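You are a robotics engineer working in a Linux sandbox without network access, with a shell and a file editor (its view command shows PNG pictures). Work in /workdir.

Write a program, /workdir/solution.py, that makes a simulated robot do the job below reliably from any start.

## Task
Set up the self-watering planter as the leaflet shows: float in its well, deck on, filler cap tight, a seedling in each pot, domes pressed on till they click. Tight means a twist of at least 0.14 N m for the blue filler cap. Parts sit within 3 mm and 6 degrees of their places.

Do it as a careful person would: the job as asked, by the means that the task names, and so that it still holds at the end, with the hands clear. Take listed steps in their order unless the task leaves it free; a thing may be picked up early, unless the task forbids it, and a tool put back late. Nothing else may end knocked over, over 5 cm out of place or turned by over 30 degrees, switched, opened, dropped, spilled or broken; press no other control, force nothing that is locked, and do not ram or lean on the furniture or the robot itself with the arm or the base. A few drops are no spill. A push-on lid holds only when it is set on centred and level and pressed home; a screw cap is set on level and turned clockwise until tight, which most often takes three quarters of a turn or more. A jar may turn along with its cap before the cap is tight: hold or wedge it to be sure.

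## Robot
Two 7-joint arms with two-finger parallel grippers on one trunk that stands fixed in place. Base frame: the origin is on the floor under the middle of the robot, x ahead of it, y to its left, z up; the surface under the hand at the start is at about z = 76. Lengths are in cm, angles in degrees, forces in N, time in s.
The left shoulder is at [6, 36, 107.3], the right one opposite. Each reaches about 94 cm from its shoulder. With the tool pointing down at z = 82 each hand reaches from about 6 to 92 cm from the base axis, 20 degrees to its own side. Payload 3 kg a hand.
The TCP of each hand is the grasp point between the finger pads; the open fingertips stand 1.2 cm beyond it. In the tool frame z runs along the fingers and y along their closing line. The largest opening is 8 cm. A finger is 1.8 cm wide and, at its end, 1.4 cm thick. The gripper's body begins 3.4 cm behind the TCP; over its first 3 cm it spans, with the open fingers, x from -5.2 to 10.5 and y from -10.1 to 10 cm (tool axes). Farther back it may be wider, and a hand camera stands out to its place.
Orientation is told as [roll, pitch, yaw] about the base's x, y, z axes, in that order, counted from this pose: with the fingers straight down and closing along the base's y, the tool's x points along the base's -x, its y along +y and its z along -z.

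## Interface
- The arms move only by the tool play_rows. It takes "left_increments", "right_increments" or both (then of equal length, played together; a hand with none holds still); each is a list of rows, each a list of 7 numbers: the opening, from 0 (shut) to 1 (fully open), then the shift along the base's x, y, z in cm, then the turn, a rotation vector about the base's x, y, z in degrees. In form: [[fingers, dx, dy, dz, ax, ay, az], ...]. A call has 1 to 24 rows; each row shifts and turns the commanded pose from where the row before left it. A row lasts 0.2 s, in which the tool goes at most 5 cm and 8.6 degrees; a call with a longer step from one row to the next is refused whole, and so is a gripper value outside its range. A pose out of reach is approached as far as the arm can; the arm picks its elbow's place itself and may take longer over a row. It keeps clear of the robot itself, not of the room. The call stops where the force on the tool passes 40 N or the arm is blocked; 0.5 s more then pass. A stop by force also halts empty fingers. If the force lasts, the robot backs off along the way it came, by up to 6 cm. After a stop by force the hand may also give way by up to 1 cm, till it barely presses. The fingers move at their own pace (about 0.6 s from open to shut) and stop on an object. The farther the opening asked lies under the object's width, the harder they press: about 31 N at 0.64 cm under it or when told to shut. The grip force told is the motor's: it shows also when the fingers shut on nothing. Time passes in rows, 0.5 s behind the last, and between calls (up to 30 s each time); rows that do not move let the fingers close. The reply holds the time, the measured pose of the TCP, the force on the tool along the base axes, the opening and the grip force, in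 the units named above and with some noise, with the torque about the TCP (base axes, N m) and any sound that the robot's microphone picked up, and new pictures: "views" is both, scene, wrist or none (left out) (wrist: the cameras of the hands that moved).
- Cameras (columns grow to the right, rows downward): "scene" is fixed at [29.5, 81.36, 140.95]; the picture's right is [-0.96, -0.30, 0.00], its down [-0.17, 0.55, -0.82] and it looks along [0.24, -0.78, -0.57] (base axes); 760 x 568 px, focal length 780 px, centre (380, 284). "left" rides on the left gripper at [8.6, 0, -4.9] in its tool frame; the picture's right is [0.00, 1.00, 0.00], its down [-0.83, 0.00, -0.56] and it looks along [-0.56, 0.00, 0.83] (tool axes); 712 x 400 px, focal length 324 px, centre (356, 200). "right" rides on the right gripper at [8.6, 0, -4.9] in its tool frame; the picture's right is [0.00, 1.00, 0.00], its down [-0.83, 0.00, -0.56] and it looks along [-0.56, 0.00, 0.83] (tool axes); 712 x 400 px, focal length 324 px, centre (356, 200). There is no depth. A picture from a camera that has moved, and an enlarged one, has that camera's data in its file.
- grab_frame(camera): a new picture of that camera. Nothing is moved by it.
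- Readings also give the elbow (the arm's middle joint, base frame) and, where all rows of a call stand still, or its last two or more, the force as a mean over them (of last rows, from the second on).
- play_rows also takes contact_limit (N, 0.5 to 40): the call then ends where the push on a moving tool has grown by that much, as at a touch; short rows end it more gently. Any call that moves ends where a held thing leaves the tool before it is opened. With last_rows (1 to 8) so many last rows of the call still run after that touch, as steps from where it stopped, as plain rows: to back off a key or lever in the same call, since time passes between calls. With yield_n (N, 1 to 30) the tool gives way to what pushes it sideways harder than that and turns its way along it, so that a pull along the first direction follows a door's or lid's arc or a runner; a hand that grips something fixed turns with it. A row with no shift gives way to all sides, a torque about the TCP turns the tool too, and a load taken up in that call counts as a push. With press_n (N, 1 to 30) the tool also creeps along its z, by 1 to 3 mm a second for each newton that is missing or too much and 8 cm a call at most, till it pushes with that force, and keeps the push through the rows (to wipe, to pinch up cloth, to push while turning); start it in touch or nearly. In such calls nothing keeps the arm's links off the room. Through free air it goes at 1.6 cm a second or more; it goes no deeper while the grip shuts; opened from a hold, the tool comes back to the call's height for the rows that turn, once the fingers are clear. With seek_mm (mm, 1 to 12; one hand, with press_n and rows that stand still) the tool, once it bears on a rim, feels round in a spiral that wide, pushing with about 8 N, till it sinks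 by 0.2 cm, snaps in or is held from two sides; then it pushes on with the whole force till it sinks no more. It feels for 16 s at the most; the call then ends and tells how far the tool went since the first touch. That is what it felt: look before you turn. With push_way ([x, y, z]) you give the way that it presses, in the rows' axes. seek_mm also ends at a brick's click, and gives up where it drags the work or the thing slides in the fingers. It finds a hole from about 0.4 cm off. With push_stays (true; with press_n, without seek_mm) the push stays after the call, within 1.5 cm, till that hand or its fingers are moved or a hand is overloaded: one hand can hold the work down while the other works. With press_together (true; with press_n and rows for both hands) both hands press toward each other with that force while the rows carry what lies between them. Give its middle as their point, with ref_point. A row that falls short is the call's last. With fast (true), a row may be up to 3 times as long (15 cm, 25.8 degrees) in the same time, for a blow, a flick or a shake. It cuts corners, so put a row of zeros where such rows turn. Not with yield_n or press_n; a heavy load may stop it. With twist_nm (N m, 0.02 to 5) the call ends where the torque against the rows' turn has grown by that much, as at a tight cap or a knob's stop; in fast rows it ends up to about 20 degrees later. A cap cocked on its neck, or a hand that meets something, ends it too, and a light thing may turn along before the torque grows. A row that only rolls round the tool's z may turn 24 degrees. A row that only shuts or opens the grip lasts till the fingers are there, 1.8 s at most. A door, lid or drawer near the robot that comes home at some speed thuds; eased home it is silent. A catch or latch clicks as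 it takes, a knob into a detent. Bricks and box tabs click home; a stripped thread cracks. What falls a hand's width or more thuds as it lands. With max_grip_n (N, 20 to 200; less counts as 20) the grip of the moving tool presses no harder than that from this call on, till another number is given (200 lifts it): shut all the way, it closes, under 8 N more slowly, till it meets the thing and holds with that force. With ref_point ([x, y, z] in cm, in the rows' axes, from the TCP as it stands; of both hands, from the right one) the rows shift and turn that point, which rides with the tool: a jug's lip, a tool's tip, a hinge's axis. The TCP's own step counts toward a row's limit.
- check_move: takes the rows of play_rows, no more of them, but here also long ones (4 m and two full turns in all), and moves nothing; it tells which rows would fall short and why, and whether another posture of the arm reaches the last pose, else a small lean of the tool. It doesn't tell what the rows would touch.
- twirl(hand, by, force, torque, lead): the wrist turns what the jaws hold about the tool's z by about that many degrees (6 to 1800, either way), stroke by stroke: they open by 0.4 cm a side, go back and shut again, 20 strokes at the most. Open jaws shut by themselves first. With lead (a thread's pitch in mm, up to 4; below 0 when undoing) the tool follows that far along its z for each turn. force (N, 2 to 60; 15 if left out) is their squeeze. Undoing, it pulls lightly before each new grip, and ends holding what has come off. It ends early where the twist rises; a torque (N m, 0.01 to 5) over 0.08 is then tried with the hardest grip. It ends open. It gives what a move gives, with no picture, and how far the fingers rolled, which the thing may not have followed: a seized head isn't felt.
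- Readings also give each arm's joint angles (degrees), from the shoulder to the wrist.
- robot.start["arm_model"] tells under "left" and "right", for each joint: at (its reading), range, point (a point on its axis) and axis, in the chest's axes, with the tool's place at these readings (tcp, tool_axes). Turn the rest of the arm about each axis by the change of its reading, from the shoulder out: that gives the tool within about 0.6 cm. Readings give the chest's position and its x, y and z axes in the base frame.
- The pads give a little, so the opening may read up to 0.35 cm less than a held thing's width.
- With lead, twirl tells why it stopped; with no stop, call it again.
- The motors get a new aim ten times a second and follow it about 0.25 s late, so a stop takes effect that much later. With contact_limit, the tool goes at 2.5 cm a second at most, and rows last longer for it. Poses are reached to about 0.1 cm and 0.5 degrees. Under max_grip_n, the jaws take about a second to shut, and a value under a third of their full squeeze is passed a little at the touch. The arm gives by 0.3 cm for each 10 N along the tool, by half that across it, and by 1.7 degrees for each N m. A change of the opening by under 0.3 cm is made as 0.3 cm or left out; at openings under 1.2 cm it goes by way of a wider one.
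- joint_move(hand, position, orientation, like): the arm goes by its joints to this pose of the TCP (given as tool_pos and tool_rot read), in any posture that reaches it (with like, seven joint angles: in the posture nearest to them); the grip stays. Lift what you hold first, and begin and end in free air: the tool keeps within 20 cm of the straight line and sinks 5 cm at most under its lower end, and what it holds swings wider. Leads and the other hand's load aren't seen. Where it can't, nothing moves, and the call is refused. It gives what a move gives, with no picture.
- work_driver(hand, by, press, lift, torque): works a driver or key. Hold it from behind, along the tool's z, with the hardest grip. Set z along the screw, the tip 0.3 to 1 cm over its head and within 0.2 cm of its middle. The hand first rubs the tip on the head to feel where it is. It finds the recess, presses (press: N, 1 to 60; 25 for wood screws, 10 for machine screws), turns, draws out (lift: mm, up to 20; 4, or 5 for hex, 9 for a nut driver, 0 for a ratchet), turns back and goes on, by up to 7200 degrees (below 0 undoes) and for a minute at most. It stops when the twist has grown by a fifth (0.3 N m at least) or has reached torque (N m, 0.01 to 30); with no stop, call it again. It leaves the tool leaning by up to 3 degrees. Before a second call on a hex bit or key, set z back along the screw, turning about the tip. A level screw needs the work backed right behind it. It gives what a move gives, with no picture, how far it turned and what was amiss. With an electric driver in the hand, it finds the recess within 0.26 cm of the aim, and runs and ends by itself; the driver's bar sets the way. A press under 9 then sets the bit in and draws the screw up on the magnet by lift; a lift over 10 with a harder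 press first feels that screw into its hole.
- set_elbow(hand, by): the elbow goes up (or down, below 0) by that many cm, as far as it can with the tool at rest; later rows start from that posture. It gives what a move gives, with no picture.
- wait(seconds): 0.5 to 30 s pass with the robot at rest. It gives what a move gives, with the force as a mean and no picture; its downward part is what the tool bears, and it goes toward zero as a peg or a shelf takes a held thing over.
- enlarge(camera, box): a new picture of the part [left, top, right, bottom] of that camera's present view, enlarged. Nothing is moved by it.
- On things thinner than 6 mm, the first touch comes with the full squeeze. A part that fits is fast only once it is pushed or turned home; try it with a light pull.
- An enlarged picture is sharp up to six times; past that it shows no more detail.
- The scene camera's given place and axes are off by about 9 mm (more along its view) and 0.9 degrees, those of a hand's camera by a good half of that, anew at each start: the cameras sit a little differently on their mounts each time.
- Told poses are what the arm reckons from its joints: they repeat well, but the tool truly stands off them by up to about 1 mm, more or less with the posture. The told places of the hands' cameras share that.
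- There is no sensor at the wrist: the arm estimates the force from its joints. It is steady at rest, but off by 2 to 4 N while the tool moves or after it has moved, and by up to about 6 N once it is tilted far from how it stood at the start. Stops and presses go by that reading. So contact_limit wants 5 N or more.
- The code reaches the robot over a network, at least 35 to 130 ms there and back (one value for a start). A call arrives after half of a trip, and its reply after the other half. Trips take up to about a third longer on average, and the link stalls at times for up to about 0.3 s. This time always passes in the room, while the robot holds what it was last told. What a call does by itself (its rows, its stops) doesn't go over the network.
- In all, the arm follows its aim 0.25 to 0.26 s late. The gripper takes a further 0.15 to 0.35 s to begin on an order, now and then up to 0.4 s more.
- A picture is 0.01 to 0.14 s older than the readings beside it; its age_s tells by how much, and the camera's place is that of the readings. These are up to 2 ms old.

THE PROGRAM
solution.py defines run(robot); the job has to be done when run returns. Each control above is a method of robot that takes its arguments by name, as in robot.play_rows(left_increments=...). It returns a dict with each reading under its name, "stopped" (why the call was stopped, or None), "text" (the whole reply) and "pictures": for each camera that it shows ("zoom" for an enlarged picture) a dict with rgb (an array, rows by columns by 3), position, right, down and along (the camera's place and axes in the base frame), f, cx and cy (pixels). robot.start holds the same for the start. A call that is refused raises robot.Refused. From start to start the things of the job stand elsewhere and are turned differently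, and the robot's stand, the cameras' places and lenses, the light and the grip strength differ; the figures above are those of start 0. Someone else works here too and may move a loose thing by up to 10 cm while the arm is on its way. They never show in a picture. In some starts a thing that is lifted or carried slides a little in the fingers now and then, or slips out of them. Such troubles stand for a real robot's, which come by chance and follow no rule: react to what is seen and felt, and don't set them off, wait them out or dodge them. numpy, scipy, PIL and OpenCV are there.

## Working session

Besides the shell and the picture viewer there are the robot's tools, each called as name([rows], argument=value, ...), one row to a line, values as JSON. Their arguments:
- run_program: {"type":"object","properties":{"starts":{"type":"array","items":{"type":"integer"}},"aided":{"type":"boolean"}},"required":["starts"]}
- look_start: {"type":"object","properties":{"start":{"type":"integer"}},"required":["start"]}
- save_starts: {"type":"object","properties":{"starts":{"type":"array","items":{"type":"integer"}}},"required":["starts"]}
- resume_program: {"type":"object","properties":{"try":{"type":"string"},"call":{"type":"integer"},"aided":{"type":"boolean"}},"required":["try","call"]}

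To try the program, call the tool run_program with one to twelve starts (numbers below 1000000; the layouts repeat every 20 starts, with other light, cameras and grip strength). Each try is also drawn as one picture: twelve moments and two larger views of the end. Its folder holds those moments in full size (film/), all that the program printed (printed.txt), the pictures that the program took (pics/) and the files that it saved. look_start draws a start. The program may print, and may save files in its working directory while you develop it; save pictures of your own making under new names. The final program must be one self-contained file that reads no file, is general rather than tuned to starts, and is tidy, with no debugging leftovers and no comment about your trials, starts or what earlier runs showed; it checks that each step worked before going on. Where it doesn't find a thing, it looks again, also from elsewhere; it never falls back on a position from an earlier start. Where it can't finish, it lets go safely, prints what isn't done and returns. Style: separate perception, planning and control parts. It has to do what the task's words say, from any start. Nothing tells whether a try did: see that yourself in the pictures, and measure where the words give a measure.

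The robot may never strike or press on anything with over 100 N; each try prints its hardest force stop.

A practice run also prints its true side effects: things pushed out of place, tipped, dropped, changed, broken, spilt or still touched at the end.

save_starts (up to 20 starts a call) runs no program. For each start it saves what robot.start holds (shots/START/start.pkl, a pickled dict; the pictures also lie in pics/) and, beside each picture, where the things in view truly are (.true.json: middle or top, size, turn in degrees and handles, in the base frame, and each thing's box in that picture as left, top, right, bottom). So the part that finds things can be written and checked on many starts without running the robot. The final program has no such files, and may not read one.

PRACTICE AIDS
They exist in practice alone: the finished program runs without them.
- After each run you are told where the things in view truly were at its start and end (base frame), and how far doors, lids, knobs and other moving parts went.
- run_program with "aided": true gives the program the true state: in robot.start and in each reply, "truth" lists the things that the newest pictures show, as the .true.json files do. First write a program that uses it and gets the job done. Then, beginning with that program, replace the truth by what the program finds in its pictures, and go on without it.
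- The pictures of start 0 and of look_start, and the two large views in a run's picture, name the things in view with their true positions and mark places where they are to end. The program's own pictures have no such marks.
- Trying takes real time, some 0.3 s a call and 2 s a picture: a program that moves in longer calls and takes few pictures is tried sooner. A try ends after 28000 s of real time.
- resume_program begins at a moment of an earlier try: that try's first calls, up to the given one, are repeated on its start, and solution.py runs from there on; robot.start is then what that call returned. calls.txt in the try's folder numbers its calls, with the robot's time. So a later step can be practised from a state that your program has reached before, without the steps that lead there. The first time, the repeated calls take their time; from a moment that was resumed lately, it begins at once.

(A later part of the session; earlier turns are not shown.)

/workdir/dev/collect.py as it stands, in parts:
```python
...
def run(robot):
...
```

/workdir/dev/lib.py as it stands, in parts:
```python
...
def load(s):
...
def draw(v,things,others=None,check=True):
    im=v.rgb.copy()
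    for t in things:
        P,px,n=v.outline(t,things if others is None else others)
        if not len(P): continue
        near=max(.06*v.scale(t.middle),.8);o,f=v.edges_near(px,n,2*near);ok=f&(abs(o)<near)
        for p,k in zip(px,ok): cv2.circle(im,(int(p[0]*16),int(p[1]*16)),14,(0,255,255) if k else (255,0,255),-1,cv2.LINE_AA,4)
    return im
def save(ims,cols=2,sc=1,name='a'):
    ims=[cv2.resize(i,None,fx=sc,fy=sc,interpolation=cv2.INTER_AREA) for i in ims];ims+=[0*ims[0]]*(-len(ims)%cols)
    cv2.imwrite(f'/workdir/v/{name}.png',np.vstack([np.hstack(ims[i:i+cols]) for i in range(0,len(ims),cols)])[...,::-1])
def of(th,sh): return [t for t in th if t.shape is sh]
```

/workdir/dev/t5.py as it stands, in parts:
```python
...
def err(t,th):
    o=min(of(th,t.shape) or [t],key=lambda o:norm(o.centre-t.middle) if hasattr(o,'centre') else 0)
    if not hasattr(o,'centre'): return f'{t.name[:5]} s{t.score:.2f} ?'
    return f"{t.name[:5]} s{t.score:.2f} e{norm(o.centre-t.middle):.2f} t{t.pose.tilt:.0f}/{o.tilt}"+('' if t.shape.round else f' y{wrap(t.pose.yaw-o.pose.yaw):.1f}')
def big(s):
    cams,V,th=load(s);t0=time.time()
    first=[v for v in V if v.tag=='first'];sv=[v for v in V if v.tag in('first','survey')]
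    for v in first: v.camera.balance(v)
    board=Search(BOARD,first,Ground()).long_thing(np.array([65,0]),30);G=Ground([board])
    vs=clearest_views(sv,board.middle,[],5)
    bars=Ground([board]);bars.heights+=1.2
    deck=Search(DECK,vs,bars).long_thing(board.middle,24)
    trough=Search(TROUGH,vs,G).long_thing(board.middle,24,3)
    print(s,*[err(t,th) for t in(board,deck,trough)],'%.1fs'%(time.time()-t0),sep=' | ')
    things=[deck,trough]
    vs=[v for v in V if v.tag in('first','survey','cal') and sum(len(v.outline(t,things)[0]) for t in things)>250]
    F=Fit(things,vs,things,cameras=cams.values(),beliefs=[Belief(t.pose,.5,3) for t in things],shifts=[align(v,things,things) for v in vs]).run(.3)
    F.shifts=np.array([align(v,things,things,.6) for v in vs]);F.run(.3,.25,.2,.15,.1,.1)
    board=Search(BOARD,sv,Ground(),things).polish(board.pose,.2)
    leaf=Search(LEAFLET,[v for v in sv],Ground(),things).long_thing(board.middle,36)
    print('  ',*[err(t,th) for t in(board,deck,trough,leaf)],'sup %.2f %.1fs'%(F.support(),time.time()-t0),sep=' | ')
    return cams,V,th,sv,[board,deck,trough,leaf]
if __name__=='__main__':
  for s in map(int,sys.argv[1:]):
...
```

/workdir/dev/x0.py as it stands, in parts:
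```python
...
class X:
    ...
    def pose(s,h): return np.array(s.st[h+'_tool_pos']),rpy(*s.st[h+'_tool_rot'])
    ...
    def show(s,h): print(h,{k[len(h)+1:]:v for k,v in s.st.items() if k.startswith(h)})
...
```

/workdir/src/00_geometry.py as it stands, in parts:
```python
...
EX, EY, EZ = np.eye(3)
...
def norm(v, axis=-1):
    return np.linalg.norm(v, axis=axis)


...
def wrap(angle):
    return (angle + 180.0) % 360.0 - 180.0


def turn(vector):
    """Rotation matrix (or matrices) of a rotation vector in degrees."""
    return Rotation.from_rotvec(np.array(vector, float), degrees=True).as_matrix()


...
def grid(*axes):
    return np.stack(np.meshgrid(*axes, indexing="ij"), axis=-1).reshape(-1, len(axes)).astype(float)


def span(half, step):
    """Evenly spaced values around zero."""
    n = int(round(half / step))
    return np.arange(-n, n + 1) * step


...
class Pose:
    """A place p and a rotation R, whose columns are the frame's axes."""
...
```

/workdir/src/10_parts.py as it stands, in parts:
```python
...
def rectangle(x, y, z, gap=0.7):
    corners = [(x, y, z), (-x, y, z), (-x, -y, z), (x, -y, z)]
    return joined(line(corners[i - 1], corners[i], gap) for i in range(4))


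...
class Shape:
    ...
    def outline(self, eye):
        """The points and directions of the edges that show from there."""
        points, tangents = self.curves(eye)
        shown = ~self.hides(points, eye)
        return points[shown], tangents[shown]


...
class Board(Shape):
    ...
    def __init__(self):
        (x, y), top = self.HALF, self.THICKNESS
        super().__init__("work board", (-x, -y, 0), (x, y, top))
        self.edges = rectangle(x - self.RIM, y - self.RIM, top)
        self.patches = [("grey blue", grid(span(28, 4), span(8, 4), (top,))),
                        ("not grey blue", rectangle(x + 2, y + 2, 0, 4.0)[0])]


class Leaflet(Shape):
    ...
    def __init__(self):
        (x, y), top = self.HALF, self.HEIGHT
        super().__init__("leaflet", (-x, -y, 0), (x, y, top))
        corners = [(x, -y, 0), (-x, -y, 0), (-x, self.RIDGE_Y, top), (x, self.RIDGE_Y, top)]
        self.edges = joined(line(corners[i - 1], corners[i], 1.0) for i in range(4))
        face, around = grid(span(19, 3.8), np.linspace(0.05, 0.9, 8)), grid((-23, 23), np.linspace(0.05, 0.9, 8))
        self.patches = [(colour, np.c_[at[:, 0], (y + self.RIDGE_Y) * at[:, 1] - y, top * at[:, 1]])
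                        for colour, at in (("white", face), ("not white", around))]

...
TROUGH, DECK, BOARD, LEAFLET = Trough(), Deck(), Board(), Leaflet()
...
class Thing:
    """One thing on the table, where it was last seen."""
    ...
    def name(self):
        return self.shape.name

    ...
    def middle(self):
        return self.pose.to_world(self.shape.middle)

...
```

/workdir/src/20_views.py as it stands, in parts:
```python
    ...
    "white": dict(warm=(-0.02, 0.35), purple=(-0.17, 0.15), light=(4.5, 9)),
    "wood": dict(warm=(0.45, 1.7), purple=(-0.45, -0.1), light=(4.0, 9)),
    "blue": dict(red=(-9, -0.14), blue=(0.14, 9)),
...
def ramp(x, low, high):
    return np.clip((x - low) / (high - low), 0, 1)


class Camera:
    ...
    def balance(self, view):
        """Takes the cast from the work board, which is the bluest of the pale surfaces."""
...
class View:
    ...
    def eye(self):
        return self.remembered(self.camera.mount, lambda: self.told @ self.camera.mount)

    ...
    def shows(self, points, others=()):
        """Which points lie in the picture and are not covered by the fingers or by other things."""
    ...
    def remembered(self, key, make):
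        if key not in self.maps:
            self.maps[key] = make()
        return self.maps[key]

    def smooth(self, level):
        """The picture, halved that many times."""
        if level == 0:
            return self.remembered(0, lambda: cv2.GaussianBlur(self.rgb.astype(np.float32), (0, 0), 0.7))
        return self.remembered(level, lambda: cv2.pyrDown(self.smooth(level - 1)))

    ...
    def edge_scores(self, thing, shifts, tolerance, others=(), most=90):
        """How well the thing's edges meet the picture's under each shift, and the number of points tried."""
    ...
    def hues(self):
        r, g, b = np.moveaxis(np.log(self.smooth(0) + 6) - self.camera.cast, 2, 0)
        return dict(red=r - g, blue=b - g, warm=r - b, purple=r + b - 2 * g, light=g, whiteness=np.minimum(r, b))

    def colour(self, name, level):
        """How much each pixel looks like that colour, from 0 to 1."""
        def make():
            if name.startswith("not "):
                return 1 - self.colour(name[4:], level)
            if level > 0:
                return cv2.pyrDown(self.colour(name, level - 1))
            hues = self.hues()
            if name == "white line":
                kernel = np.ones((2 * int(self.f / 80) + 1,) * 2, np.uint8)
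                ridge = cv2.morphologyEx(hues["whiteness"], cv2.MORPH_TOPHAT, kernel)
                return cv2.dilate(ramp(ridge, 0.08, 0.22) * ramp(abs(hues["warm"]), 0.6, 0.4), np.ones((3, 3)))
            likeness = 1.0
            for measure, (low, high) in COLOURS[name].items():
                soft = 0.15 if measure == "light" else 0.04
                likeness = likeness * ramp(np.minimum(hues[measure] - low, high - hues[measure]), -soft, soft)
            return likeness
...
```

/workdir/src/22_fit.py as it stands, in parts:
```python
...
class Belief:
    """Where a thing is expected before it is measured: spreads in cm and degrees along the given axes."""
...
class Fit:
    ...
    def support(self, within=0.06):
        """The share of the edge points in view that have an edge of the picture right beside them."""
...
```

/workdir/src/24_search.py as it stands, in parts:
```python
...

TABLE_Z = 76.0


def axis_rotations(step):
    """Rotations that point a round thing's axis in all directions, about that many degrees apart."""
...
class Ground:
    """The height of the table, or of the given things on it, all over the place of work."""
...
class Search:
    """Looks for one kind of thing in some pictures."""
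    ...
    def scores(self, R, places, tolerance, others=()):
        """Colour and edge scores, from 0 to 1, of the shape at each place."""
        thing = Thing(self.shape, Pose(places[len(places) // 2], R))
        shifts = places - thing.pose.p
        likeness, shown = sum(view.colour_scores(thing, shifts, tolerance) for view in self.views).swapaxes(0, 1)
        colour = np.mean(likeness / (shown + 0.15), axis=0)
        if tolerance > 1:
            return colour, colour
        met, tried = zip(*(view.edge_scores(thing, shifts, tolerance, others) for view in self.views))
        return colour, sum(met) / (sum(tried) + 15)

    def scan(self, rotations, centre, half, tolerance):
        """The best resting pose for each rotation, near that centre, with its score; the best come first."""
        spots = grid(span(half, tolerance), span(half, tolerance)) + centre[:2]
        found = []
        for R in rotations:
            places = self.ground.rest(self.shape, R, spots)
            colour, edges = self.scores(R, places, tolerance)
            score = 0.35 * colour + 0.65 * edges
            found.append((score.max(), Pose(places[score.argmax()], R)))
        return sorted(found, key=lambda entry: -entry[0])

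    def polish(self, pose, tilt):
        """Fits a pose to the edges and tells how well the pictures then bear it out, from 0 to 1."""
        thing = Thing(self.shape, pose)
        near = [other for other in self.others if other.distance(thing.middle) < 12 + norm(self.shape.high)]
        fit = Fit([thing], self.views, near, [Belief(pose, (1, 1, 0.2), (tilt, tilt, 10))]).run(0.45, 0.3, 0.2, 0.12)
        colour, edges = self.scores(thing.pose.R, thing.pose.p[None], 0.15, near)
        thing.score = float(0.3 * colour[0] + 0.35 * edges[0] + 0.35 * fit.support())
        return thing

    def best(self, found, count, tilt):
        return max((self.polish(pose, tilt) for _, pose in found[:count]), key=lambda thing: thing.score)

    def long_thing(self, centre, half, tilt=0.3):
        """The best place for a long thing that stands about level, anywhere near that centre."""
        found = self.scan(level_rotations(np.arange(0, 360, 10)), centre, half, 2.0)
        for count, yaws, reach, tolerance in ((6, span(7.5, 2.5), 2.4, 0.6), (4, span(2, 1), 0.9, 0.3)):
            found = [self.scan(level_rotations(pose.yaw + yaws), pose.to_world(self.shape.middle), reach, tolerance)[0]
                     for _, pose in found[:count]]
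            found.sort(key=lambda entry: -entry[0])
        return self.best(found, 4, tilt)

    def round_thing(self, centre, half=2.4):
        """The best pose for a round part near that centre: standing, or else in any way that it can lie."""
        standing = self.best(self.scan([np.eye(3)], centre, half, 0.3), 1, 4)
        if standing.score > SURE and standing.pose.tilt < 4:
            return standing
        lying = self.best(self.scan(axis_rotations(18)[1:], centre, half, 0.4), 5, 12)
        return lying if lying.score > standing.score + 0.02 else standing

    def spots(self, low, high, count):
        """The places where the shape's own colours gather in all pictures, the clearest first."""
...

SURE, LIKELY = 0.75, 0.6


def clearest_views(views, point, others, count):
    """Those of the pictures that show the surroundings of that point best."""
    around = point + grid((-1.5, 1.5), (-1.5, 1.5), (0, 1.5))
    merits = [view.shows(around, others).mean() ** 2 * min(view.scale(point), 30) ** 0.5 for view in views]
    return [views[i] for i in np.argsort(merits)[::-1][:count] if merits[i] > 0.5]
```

View /workdir/v/a.png

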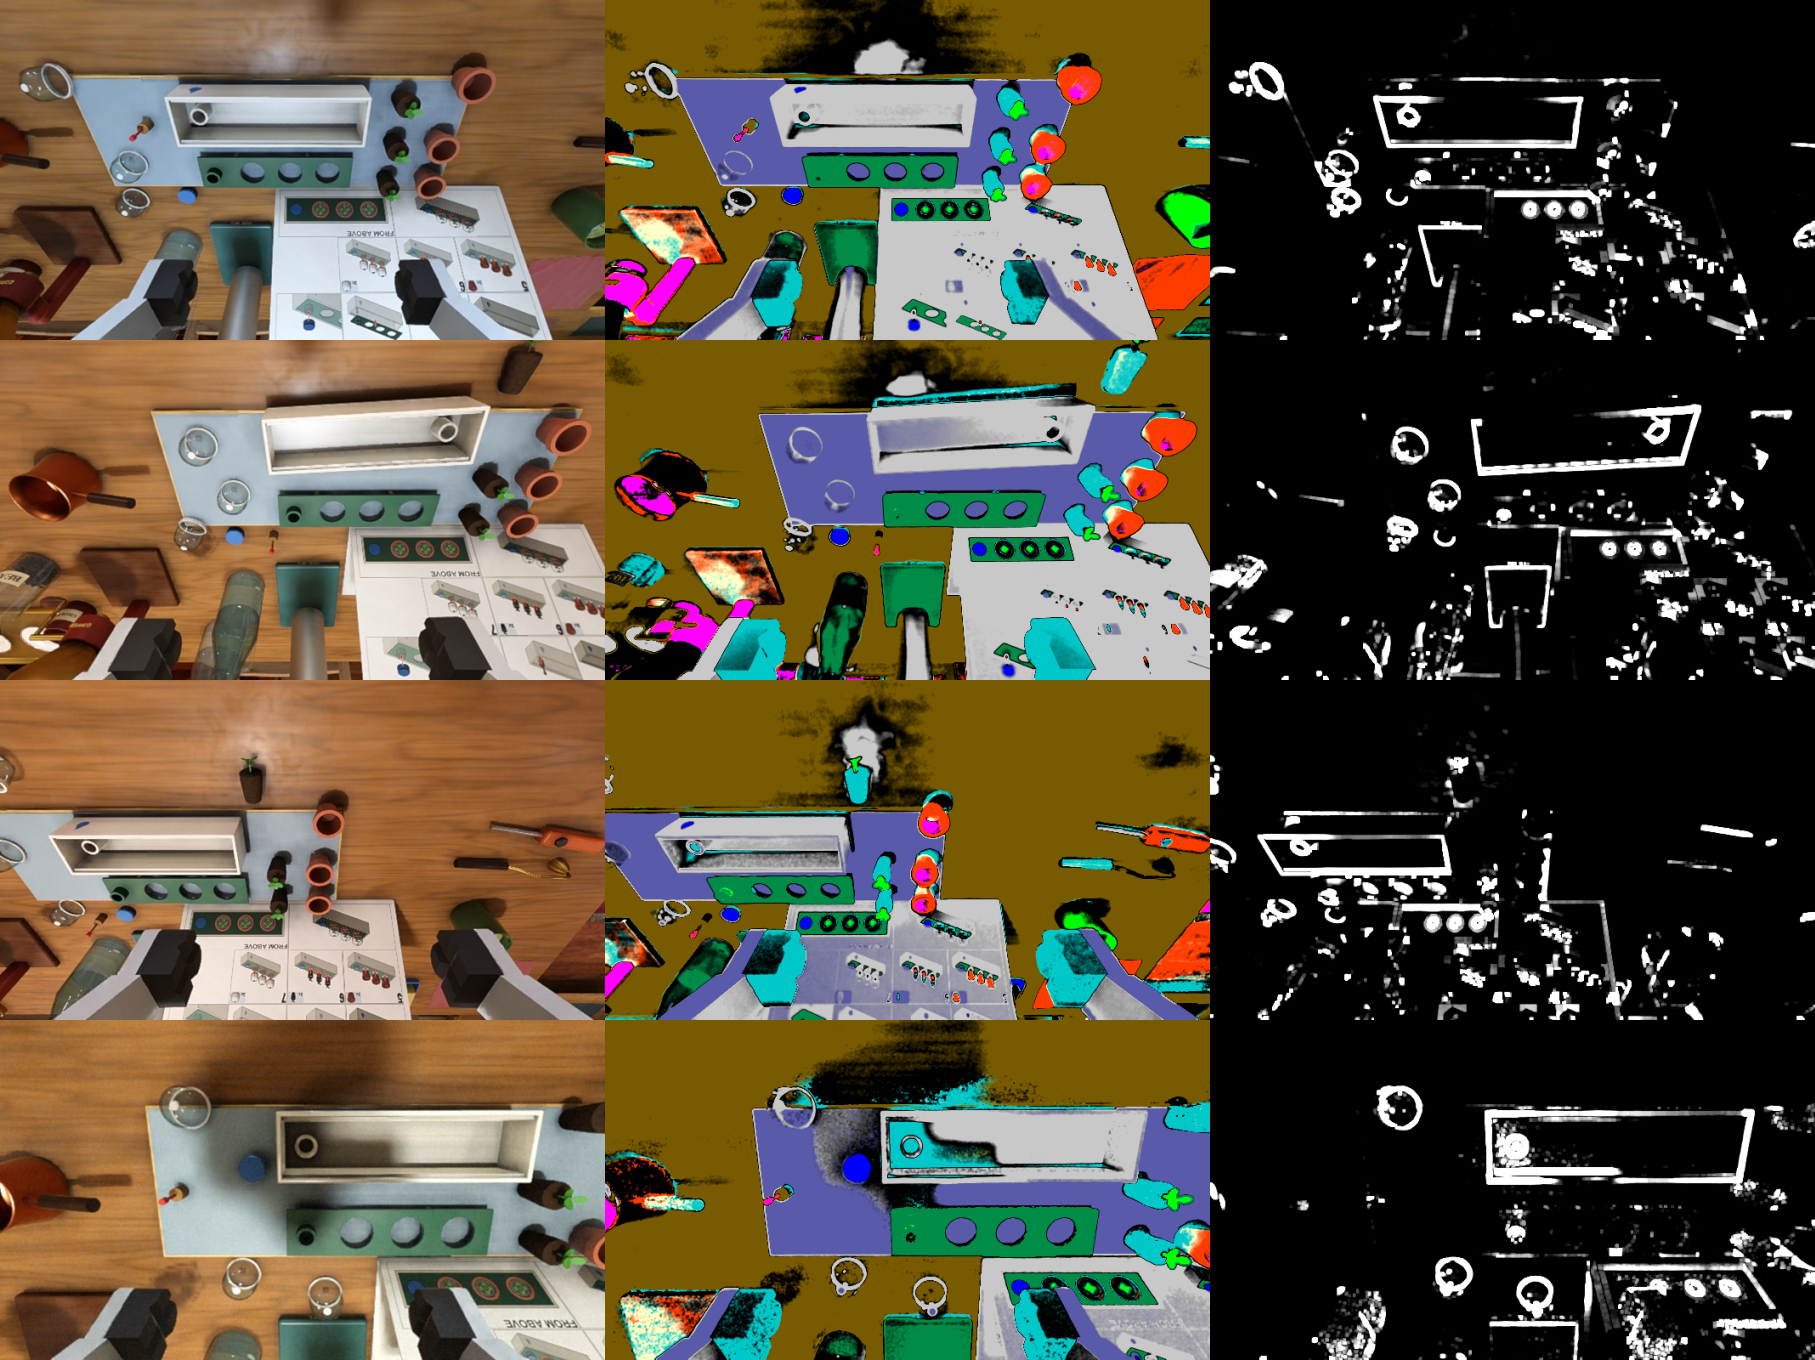

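```bash
cd /workdir && python - <<'E'
s=open('src/20_views.py').read()
s=s.replace("""        r, g, b = np.moveaxis(np.log(self.smooth(0) + 6) - self.camera.cast, 2, 0)
""","""        unclipped = ramp(self.smooth(0).min(axis=2, keepdims=True), 240, 215)
        r, g, b = np.moveaxis(np.log(self.smooth(0) + 6) - self.camera.cast * unclipped, 2, 0)
""")
s=s.replace("""            hues = self.hues()
""","""            hues = self.remembered("hues", self.hues)
""")
s=s.replace('''"wood": dict(warm=(0.45, 1.7), purple=(-0.45, -0.1), light=(4.0, 9)),''','''"wood": dict(warm=(0.45, 1.7), purple=(-0.45, -0.06), light=(4.1, 9)),''')
open('src/20_views.py','w').write(s)
s=open('src/10_parts.py').read()
s=s.replace('''        self.patches = [("grey blue", grid(span(28, 4), span(8, 4), (top,))),
                        ("not grey blue", rectangle(x + 2, y + 2, 0, 4.0)[0])]''','''        inside, around = rectangle(x - 1.2, y - 1.2, top, 3.0)[0], rectangle(x + 1.2, y + 1.2, top, 3.0)[0]
        self.patches = [("grey blue", inside), ("not wood", inside), ("not grey blue", around)]''')
s=s.replace('''        face, around = grid(span(19, 3.8), np.linspace(0.05, 0.9, 8)), grid((-23, 23), np.linspace(0.05, 0.9, 8))
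''','''        face = grid(span(19, 3.8), np.linspace(0.04, 0.8, 8))
        around = np.vstack([grid((-23, 23), np.linspace(0.04, 0.8, 8)), grid(span(19, 2.4), (-0.08,))])
''')
open('src/10_parts.py','w').write(s)
s=open('src/24_search.py').read()
s=s.replace("colour = np.mean(likeness / (shown + 0.15), axis=0)","colour = np.prod(0.05 + 0.95 * likeness / (shown + 0.1), axis=0)")
s=s.replace("score = 0.35 * colour + 0.65 * edges","score = colour ** 0.3 * edges ** 0.7")
s=s.replace("thing.score = float(0.3 * colour[0] + 0.35 * edges[0] + 0.35 * fit.support())","thing.score = float(colour[0] ** 0.2 * (edges[0] * fit.support()) ** 0.4)")
s=s.replace("""        return self.best(found, 4, tilt)
""","""        thing = self.best(found, 3, tilt)
        turned_round = self.polish(thing.pose @ Pose(R=turn(180 * EZ)), tilt)
        return turned_round if turned_round.score > thing.score else thing
""")
s=s.replace('''

SURE, LIKELY = 0.75, 0.6
''','''

def calibrate(things, views, others):
    """Finds how the cameras sit on their mounts, from things that many of their pictures show."""
    def aligned(view, half):
        shifts = grid(span(half, 0.2), span(half, 0.2), span(half, 0.6)) @ view.eye.R.T
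        return shifts[np.argmax(sum(view.edge_scores(thing, shifts, 0.2, others, 200)[0] for thing in things))]

    views = [view for view in views if sum(len(view.outline(thing, others)[0]) for thing in things) > 130 * len(things)]
    fit = Fit(things, views, others, [Belief(thing.pose, 0.5, 3) for thing in things], {view.camera for view in views})
    for half in (1.3, 0.6):
        fit.shifts = np.array([aligned(view, half) for view in views]).reshape(-1, 3)
        fit.run(0.3)
    return fit.run(0.25, 0.2, 0.15, 0.1, 0.1).support()
''')
s=s.replace("TABLE_Z = 76.0\n","TABLE_Z = 76.0\nSURE, LIKELY = 0.75, 0.6\n")
open('src/24_search.py','w').write(s)
s=open('dev/t5.py').read()
a=s.index('def big');b=s.index("if __name__")
s=s[:a]+'''def big(s):
    cams,V,th=load(s);t0=time.time();out=[]
    first=[v for v in V if v.tag=='first'];sv=[v for v in V if v.tag in('first','survey')];cv=[v for v in V if v.tag in('first','survey','cal')]
    for v in first: v.camera.balance(v)
    board=Search(BOARD,first,Ground()).long_thing(np.array([65,0]),30);G=Ground([board])
    vs=clearest_views(sv,board.middle,[],6)
    bars=Ground([board]);bars.heights+=1.2
    deck=Search(DECK,vs,bars).long_thing(board.middle,24);out+=[err(board,th),err(deck,th)]
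    s1=calibrate([deck],cv,[])
    trough=Search(TROUGH,vs,G).long_thing(board.middle,24,3)
    things=[deck,trough];s2=calibrate(things,cv,things)
    board=Search(BOARD,sv,Ground(),things).long_thing(board.middle,2)
    leaf=Search(LEAFLET,sv[::2],Ground(),things).long_thing(board.middle,36)
    print(s,*out,*[err(t,th) for t in(board,deck,trough,leaf)],'sup %.2f %.2f %.1fs'%(s1,s2,time.time()-t0),sep=' | ')
    return cams,V,th,sv,[board,deck,trough,leaf]
'''+s[b:]
s=s.replace('t.name[:5]','t.name[:2]').replace("{wrap(t.pose.yaw-o.pose.yaw):.1f}","{wrap(t.pose.yaw-o.pose.yaw):.0f}")
open('dev/t5.py','w').write(s)
E
cat > par.sh <<'E'
#!/bin/bash
# par.sh script  -> runs it over all 20 starts on two cores
cd /workdir; python $1 0 1 2 3 4 5 6 7 8 9 > v/o1.txt 2>&1 & python $1 10 11 12 13 14 15 16 17 18 19 > v/o2.txt 2>&1; wait; cat v/o1.txt v/o2.txt
E
chmod +x par.sh; ./par.sh dev/t5.py
```

```text
0 | wo s0.53 e1.29 t0/0 y-180 | de s0.59 e0.49 t1/0 y0 | wo s0.60 e0.10 t1/0 y0 | de s0.59 e0.11 t0/0 y0 | tr s0.75 e0.08 t0/0 y0 | le s0.69 e0.43 t0/0 y-0 | sup 0.85 0.87 8.2s
1 | wo s0.50 e1.50 t1/0 y-180 | de s0.67 e1.02 t1/0 y0 | wo s0.63 e0.23 t1/0 y-0 | de s0.67 e0.12 t0/0 y-0 | tr s0.76 e0.06 t0/0 y-0 | le s0.74 e0.57 t0/0 y0 | sup 0.90 0.90 8.8s
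2 | wo s0.54 e0.46 t0/0 y180 | de s0.58 e0.57 t1/0 y0 | wo s0.68 e0.14 t1/0 y-0 | de s0.58 e0.13 t0/0 y-0 | tr s0.79 e0.09 t0/0 y-0 | le s0.73 e0.53 t0/0 y0 | sup 0.88 0.89 8.7s
3 | wo s0.46 e1.32 t1/0 y-179 | de s0.53 e0.53 t0/0 y1 | wo s0.67 e0.16 t1/0 y0 | de s0.53 e0.09 t0/0 y0 | tr s0.75 e0.08 t0/0 y0 | le s0.76 e0.52 t0/0 y0 | sup 0.87 0.88 8.4s
4 | wo s0.45 e0.72 t0/0 y-180 | de s0.63 e0.57 t0/0 y-0 | wo s0.67 e0.31 t1/0 y-0 | de s0.63 e0.05 t0/0 y-0 | tr s0.80 e0.08 t0/0 y-0 | le s0.77 e0.27 t1/0 y0 | sup 0.93 0.92 8.5s
5 | wo s0.46 e0.64 t1/0 y-1 | de s0.58 e0.49 t1/0 y-1 | wo s0.70 e0.20 t1/0 y0 | de s0.58 e0.12 t0/0 y0 | tr s0.76 e0.05 t0/0 y-0 | le s0.73 e0.50 t0/0 y0 | sup 0.90 0.91 8.4s
6 | wo s0.44 e0.95 t0/0 y180 | de s0.58 e1.00 t0/0 y0 | wo s0.62 e0.15 t0/0 y-180 | de s0.58 e0.07 t0/0 y-0 | tr s0.76 e0.04 t0/0 y-0 | le s0.72 e0.43 t0/0 y-0 | sup 0.91 0.90 8.3s
7 | wo s0.50 e0.60 t1/0 y180 | de s0.64 e0.47 t0/0 y0 | wo s0.65 e0.25 t0/0 y-180 | de s0.64 e0.10 t0/0 y-0 | tr s0.78 e0.08 t0/0 y-0 | le s0.70 e0.52 t0/0 y0 | sup 0.89 0.88 8.5s
8 | wo s0.55 e0.69 t0/0 y1 | de s0.65 e0.81 t0/0 y0 | wo s0.69 e0.23 t1/0 y180 | de s0.65 e0.11 t0/0 y-0 | tr s0.84 e0.05 t1/0 y-0 | le s0.72 e0.46 t0/0 y0 | sup 0.92 0.92 8.6s
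9 | wo s0.47 e0.41 t1/0 y-0 | de s0.59 e0.20 t0/0 y-0 | wo s0.66 e0.32 t0/0 y-180 | de s0.59 e0.08 t0/0 y0 | tr s0.78 e0.13 t4/4 y0 | le s0.76 e0.22 t1/0 y-0 | sup 0.90 0.91 8.3s
10 | wo s0.50 e0.22 t0/0 y-1 | de s0.73 e0.33 t0/0 y-0 | wo s0.65 e0.30 t1/0 y-0 | de s0.73 e0.08 t0/0 y-0 | tr s0.84 e0.03 t0/0 y-0 | le s0.74 e0.48 t0/0 y0 | sup 0.90 0.93 8.4s
11 | wo s0.41 e1.42 t2/0 y-180 | de s0.46 e0.29 t1/0 y-0 | wo s0.63 e0.27 t0/0 y-180 | de s0.46 e0.13 t0/0 y0 | tr s0.78 e0.06 t0/0 y0 | le s0.71 e0.46 t0/0 y-0 | sup 0.86 0.88 8.8s
12 | wo s0.44 e1.08 t1/0 y179 | de s0.62 e0.61 t0/0 y0 | wo s0.68 e0.19 t0/0 y0 | de s0.62 e0.11 t0/0 y0 | tr s0.79 e0.06 t0/0 y0 | le s0.78 e0.47 t0/0 y0 | sup 0.92 0.92 8.3s
13 | wo s0.39 e0.68 t1/0 y-1 | de s0.48 e0.50 t1/0 y-0 | wo s0.66 e0.18 t0/0 y-0 | de s0.48 e0.11 t0/0 y-0 | tr s0.80 e0.06 t0/0 y-0 | le s0.71 e0.45 t0/0 y0 | sup 0.91 0.90 8.5s
14 | wo s0.46 e0.27 t1/0 y-0 | de s0.71 e0.34 t0/0 y-0 | wo s0.68 e0.18 t1/0 y-0 | de s0.71 e0.05 t0/0 y-0 | tr s0.84 e0.06 t6/6 y0 | le s0.74 e0.36 t0/0 y-0 | sup 0.93 0.92 8.2s
15 | wo s0.50 e1.07 t1/0 y0 | de s0.56 e0.69 t1/0 y0 | wo s0.66 e0.26 t1/0 y180 | de s0.56 e0.08 t0/0 y-0 | tr s0.80 e0.02 t0/0 y-0 | le s0.73 e0.49 t0/0 y0 | sup 0.90 0.91 8.3s
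16 | wo s0.54 e0.95 t1/0 y-180 | de s0.65 e0.48 t0/0 y0 | wo s0.75 e0.18 t0/0 y0 | de s0.65 e0.12 t0/0 y0 | tr s0.79 e0.11 t5/5 y-0 | le s0.71 e0.32 t0/0 y-0 | sup 0.87 0.88 8.3s
17 | wo s0.46 e0.54 t1/0 y-179 | de s0.81 e0.93 t0/0 y0 | wo s0.68 e0.23 t1/0 y180 | de s0.81 e0.13 t0/0 y-0 | tr s0.78 e0.06 t0/0 y-0 | le s0.74 e0.54 t0/0 y0 | sup 0.91 0.89 8.5s
18 | wo s0.55 e0.26 t0/0 y0 | de s0.68 e0.38 t2/0 y0 | wo s0.70 e0.28 t0/0 y0 | de s0.68 e0.35 t0/0 y0 | tr s0.65 e0.46 t5/0 y0 | le s0.64 e0.24 t1/0 y-1 | sup 0.91 0.76 8.5s
19 | wo s0.49 e0.93 t0/0 y-180 | de s0.70 e0.80 t0/0 y-0 | wo s0.64 e0.13 t1/0 y-180 | de s0.70 e0.13 t0/0 y0 | tr s0.79 e0.08 t0/0 y-0 | le s0.77 e0.53 t0/0 y0 | sup 0.90 0.90 8.7s
```

```bash
cd /workdir && python - <<'E'
s=open('src/24_search.py').read()
s=s.replace('''    def best(self, found, count, tilt):
        return max((self.polish(pose, tilt) for _, pose in found[:count]), key=lambda thing: thing.score)

    def long_thing(self, centre, half, tilt=0.3):''','''    def best(self, poses, *tilts):
        return max((self.polish(pose, tilt) for pose in poses for tilt in tilts), key=lambda thing: thing.score)

    def long_thing(self, centre, half, tilts=(0.3,)):''')
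s=s.replace('''        thing = self.best(found, 3, tilt)
        turned_round = self.polish(thing.pose @ Pose(R=turn(180 * EZ)), tilt)
        return turned_round if turned_round.score > thing.score else thing
''','''        pose = self.best([pose for _, pose in found[:3]], *tilts).pose
        return self.best([pose, pose @ Pose(R=turn(180 * EZ))], *tilts)
''')
s=s.replace("standing = self.best(self.scan([np.eye(3)], centre, half, 0.3), 1, 4)","standing = self.polish(self.scan([np.eye(3)], centre, half, 0.3)[0][1], 4)")
s=s.replace("lying = self.best(self.scan(axis_rotations(18)[1:], centre, half, 0.4), 5, 12)","lying = self.best([pose for _, pose in self.scan(axis_rotations(18)[1:], centre, half, 0.4)[:5]], 12)")
open('src/24_search.py','w').write(s)
s=open('dev/t5.py').read()
s=s.replace("board.middle,24,3)","board.middle,24,(.3,4))")
open('dev/t5.py','w').write(s)
E
python dev/t5.py 18 9 14 16 12
cat > dev/t7.py <<'E'
__name__='x';exec(open('/workdir/dev/t5.py').read())
def cached(s):
    cams,V,th=load(s);c,k=pickle.load(open(f'/workdir/dev/big{s}.pkl','rb'))
    for h in cams: cams[h].mount=Pose(*c[h][:2]);cams[h].cast=c[h][2]
    return cams,V,th,[v for v in V if v.tag in('first','survey')],[Thing(sh,Pose(*p)) for sh,p in zip((BOARD,DECK,TROUGH,LEAFLET),k)]
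if sys.argv[0].endswith('t7.py'):
 for s in map(int,sys.argv[1:]):
    cams,V,th,sv,kn=cached(s);t0=time.time();board=kn[0];G=Ground([board]);out=[]
    for sh,n in((POT,3),(PLUG,3),(CAP,1),(FLOAT,1),(DOME,3)):
        sp=Search(sh,sv,G,kn[1:]).spots(board.middle[:2]-[26,48],board.middle[:2]+[22,48],n+4);k=0
        for p in sp:
            t=Search(sh,clearest_views(sv,p,kn[1:],5),G,kn[1:]).round_thing(p)
            o=min(of(th,sh),key=lambda o:norm(o.centre-t.middle));e=norm(o.centre-t.middle)
            bad=e>.35 or abs(t.pose.tilt-o.tilt)>6
            out.append(f'{sh.name[:2]}{t.score*100:.0f}'+(f'(t{t.pose.tilt:.0f}/{o.tilt})' if (o.tilt or bad) and e<3 else '')+(f'!e{e:.1f}' if bad else ''))
            if t.score>LIKELY: kn.append(t);k+=1
            if k==n: break
    print(s,*out,'%.0fs'%(time.time()-t0))
E
./par.sh dev/t7.py
```

```text
18 | wo s0.55 e0.26 t0/0 y-180 | de s0.68 e0.46 t2/0 y0 | wo s0.70 e0.26 t0/0 y0 | de s0.68 e0.35 t0/0 y0 | tr s0.65 e0.45 t5/0 y0 | le s0.67 e0.53 t1/0 y-0 | sup 0.91 0.75 9.4s
9 | wo s0.48 e0.45 t1/0 y-0 | de s0.59 e0.17 t0/0 y-0 | wo s0.65 e0.34 t1/0 y-180 | de s0.59 e0.08 t0/0 y0 | tr s0.79 e0.13 t4/4 y0 | le s0.76 e0.23 t1/0 y-0 | sup 0.90 0.91 8.9s
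14 | wo s0.47 e0.27 t1/0 y-0 | de s0.71 e0.32 t0/0 y-0 | wo s0.67 e0.18 t1/0 y-0 | de s0.71 e0.05 t0/0 y-0 | tr s0.84 e0.06 t6/6 y0 | le s0.74 e0.36 t0/0 y-0 | sup 0.93 0.92 8.6s
16 | wo s0.54 e1.01 t1/0 y-179 | de s0.67 e0.46 t1/0 y-0 | wo s0.71 e0.14 t1/0 y-0 | de s0.67 e0.12 t0/0 y0 | tr s0.82 e0.11 t5/5 y-0 | le s0.76 e0.60 t0/0 y0 | sup 0.87 0.89 9.2s
12 | wo s0.45 e1.08 t1/0 y-1 | de s0.60 e0.68 t0/0 y0 | wo s0.68 e0.19 t0/0 y0 | de s0.60 e0.11 t0/0 y0 | tr s0.78 e0.06 t0/0 y0 | le s0.78 e0.48 t0/0 y0 | sup 0.92 0.92 9.0s
0 po79 po77 po78 se73 se72 se68 fi82 fl25!e29.3 fl38!e45.3 fl31!e50.3 fl30!e52.4 fl62 do76 do79 do78 8s
1 po84 po85 po83 se76 se76 se21!e67.2 se80 fi85 fl26!e42.9 fl26!e36.5 fl34!e31.4 fl70 do86 do79(t19/19) do31!e15.4 do82 7s
2 po77(t78/79) po79(t79/78) po86 se80 se79 se83 fi76 fl28!e19.1 fl33!e53.0 fl23!e19.9 fl74 do84 do56(t0/0)!e0.4 do81 do80 6s
3 po77 po80 po79 se73 se70 se77 fi86 fl21!e43.4 fl27!e32.5 fl65 do68(t19/15) do25!e11.7 do61(t5/15)!e0.5 do80 7s
4 po80(t79/79) po82(t79/79) po85 se58(t82/84) se83 se82 se18!e64.9 se23!e64.6 se22!e67.7 se19!e63.8 fi82(t35/37) fl32!e17.3 fl32!e56.2 fl70 do85 do77 do82(t18/18) 9s
5 po78(t79/79) po85 po85 se83 se75 se76 fi85 fl25!e30.8 fl29!e44.2 fl67 do79 do26!e6.2 do82(t16/16) do82 7s
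6 po81 po82 po83 se77 se57(t83/84) se75 se17!e65.3 se24(t103/84)!e0.7 se17!e67.1 se77 fi83 fl25!e32.3 fl33!e41.6 fl29!e44.1 fl70 do75(t20/22) do70(t15/22)!e0.4 do29!e10.8 do78 9s
7 po85 po85 po84 se78 se72 se19!e67.8 se18!e67.9 se72 fi81 fl24!e26.2 fl27!e45.9 fl29!e46.7 fl66 do75 do73 do62(t18/16) 9s
8 po87 po86 po86 se87 se85 se79 fi84 fl26!e29.4 fl36!e45.0 fl23!e49.6 fl75 do87 do79 do84 4s
9 po87 po85 po86 se80 se83 se79 fi84 fl32!e34.4 fl34!e45.2 fl35!e40.4 fl31!e46.3 fl25!e40.2 do32!e14.8 do85 do86 do82 6s
10 po85 po84 po83 se80 se80 se76 fi82 fl33!e21.3 fl72 do83 do85 do39!e11.8 do78 4s
11 po82 po82 po80 se55(t85/84) se78 se75 se15!e65.5 se51(t83/84) se16!e57.7 se17!e65.9 fi85 fl27!e26.3 fl72 do77(t22/22) do82 do79(t22/22) 9s
12 po80(t79/79) po87 po85 se81 se80 se80 fi83 fl23!e14.2 fl34!e58.0 fl24!e61.8 fl71 do88 do80 do84 5s
13 po78(t79/79) po85 po85 se56(t92/84)!e0.1 se79 se77 se18!e68.0 se16!e64.9 se22!e7.2 se26(t93/84)!e2.0 fi84 fl24!e25.8 fl26!e55.5 fl30!e51.4 fl63 do78 do74 do63 9s
14 po79(t80/79) po83 po85 se65(t83/84) se78 se73 fi86 fl23!e26.8 fl36!e45.7 fl31!e32.3 fl31!e45.8 fl77 do78 do82 do82 6s
15 po84 po84 po84 se62(t83/84) se81 se74 fi86 fl25!e32.3 fl24!e47.0 fl34!e46.0 fl21!e51.3 fl71 do80 do61(t157/150)!e0.1 do80 7s
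16 po73(t80/79) po72(t80/79) po80 se56(t83/84) se75 se65 se19!e67.2 se19!e67.2 se51(t83/84) se22!e66.3 fi81 fl23!e19.7 fl72 do88 do81 do73(t149/150) 9s
17 po80(t79/79) po87 po86 se82 se79 se79 fi82 fl27!e45.4 fl27!e34.9 fl33!e29.6 fl73 do77(t17/17) do80 do76 5s
18 po84 po82 po79 se83 se78 se51(t84/84) se27!e7.2 se16!e65.1 se51(t84/84) se25!e7.3 fi86 fl25!e18.5 fl26!e57.5 fl75 do79(t18/19) do85 do84(t18/19) 8s
19 po81 po80 po82 se64(t81/84) se70 se68 fi85 fl27!e25.3 fl26!e34.9 fl73 do85 do29!e16.8 do80 do85 7s
```

```bash
cd /workdir && cat > dev/t8.py <<'E'
exec(open('/workdir/dev/t7.py').read())
ims=[]
for s,sh in((4,PLUG),(18,PLUG),(16,POT),(15,DOME),(3,DOME),(4,CAP)):
    cams,V,th,sv,kn=cached(s);G=Ground([kn[0]]);o=[t for t in of(th,sh) if t.tilt>5][0]
    vs=[v for v in V if v.tag in('pot','plug','dome','cap','float') and norm(v.aim-o.centre)<.5]
    vs=[v for v in vs if v.shows(o.centre[None])[0]]
    t=Search(sh,vs,G,kn[1:]).round_thing(o.centre);print(s,sh.name,t.score,t.middle-o.centre,t.pose.tilt,o.tilt,Search(sh,vs,G).scores(t.pose.R,t.pose.p[None],.15))
    ims+=[draw(v,[t]) for v in vs]
cams,V,th,sv,kn=cached(18);ims+=[draw(v,kn) for v in V if v.tag=='cal'][1:3]
save(ims,3,.88)
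E
python dev/t8.py
```

```text
4 seedling 0.6285434689430995 [-0.27 -0.04  0.  ] 88.02686409722028 84 (array([0.83]), array([0.61]))
18 seedling 0.7369175668229212 [-0.02  0.08  0.24] 83.19726507350384 84 (array([0.71]), array([0.66]))
16 pot 0.8208338680818026 [-0.05 -0.04  0.12] 78.86667960696526 79 (array([0.88]), array([0.72]))
15 dome 0.779477012816145 [-0.02 -0.   -0.  ] 150.18795838916583 150 (array([0.6]), array([0.76]))
3 dome 0.7277523157281282 [ 0.03  0.03 -0.04] 14.748158926214293 15 (array([0.43]), array([0.75]))
4 filler cap 0.7767378155987459 [-0.01 -0.02 -0.18] 34.63534594315967 37 (array([0.94]), array([0.7]))
```

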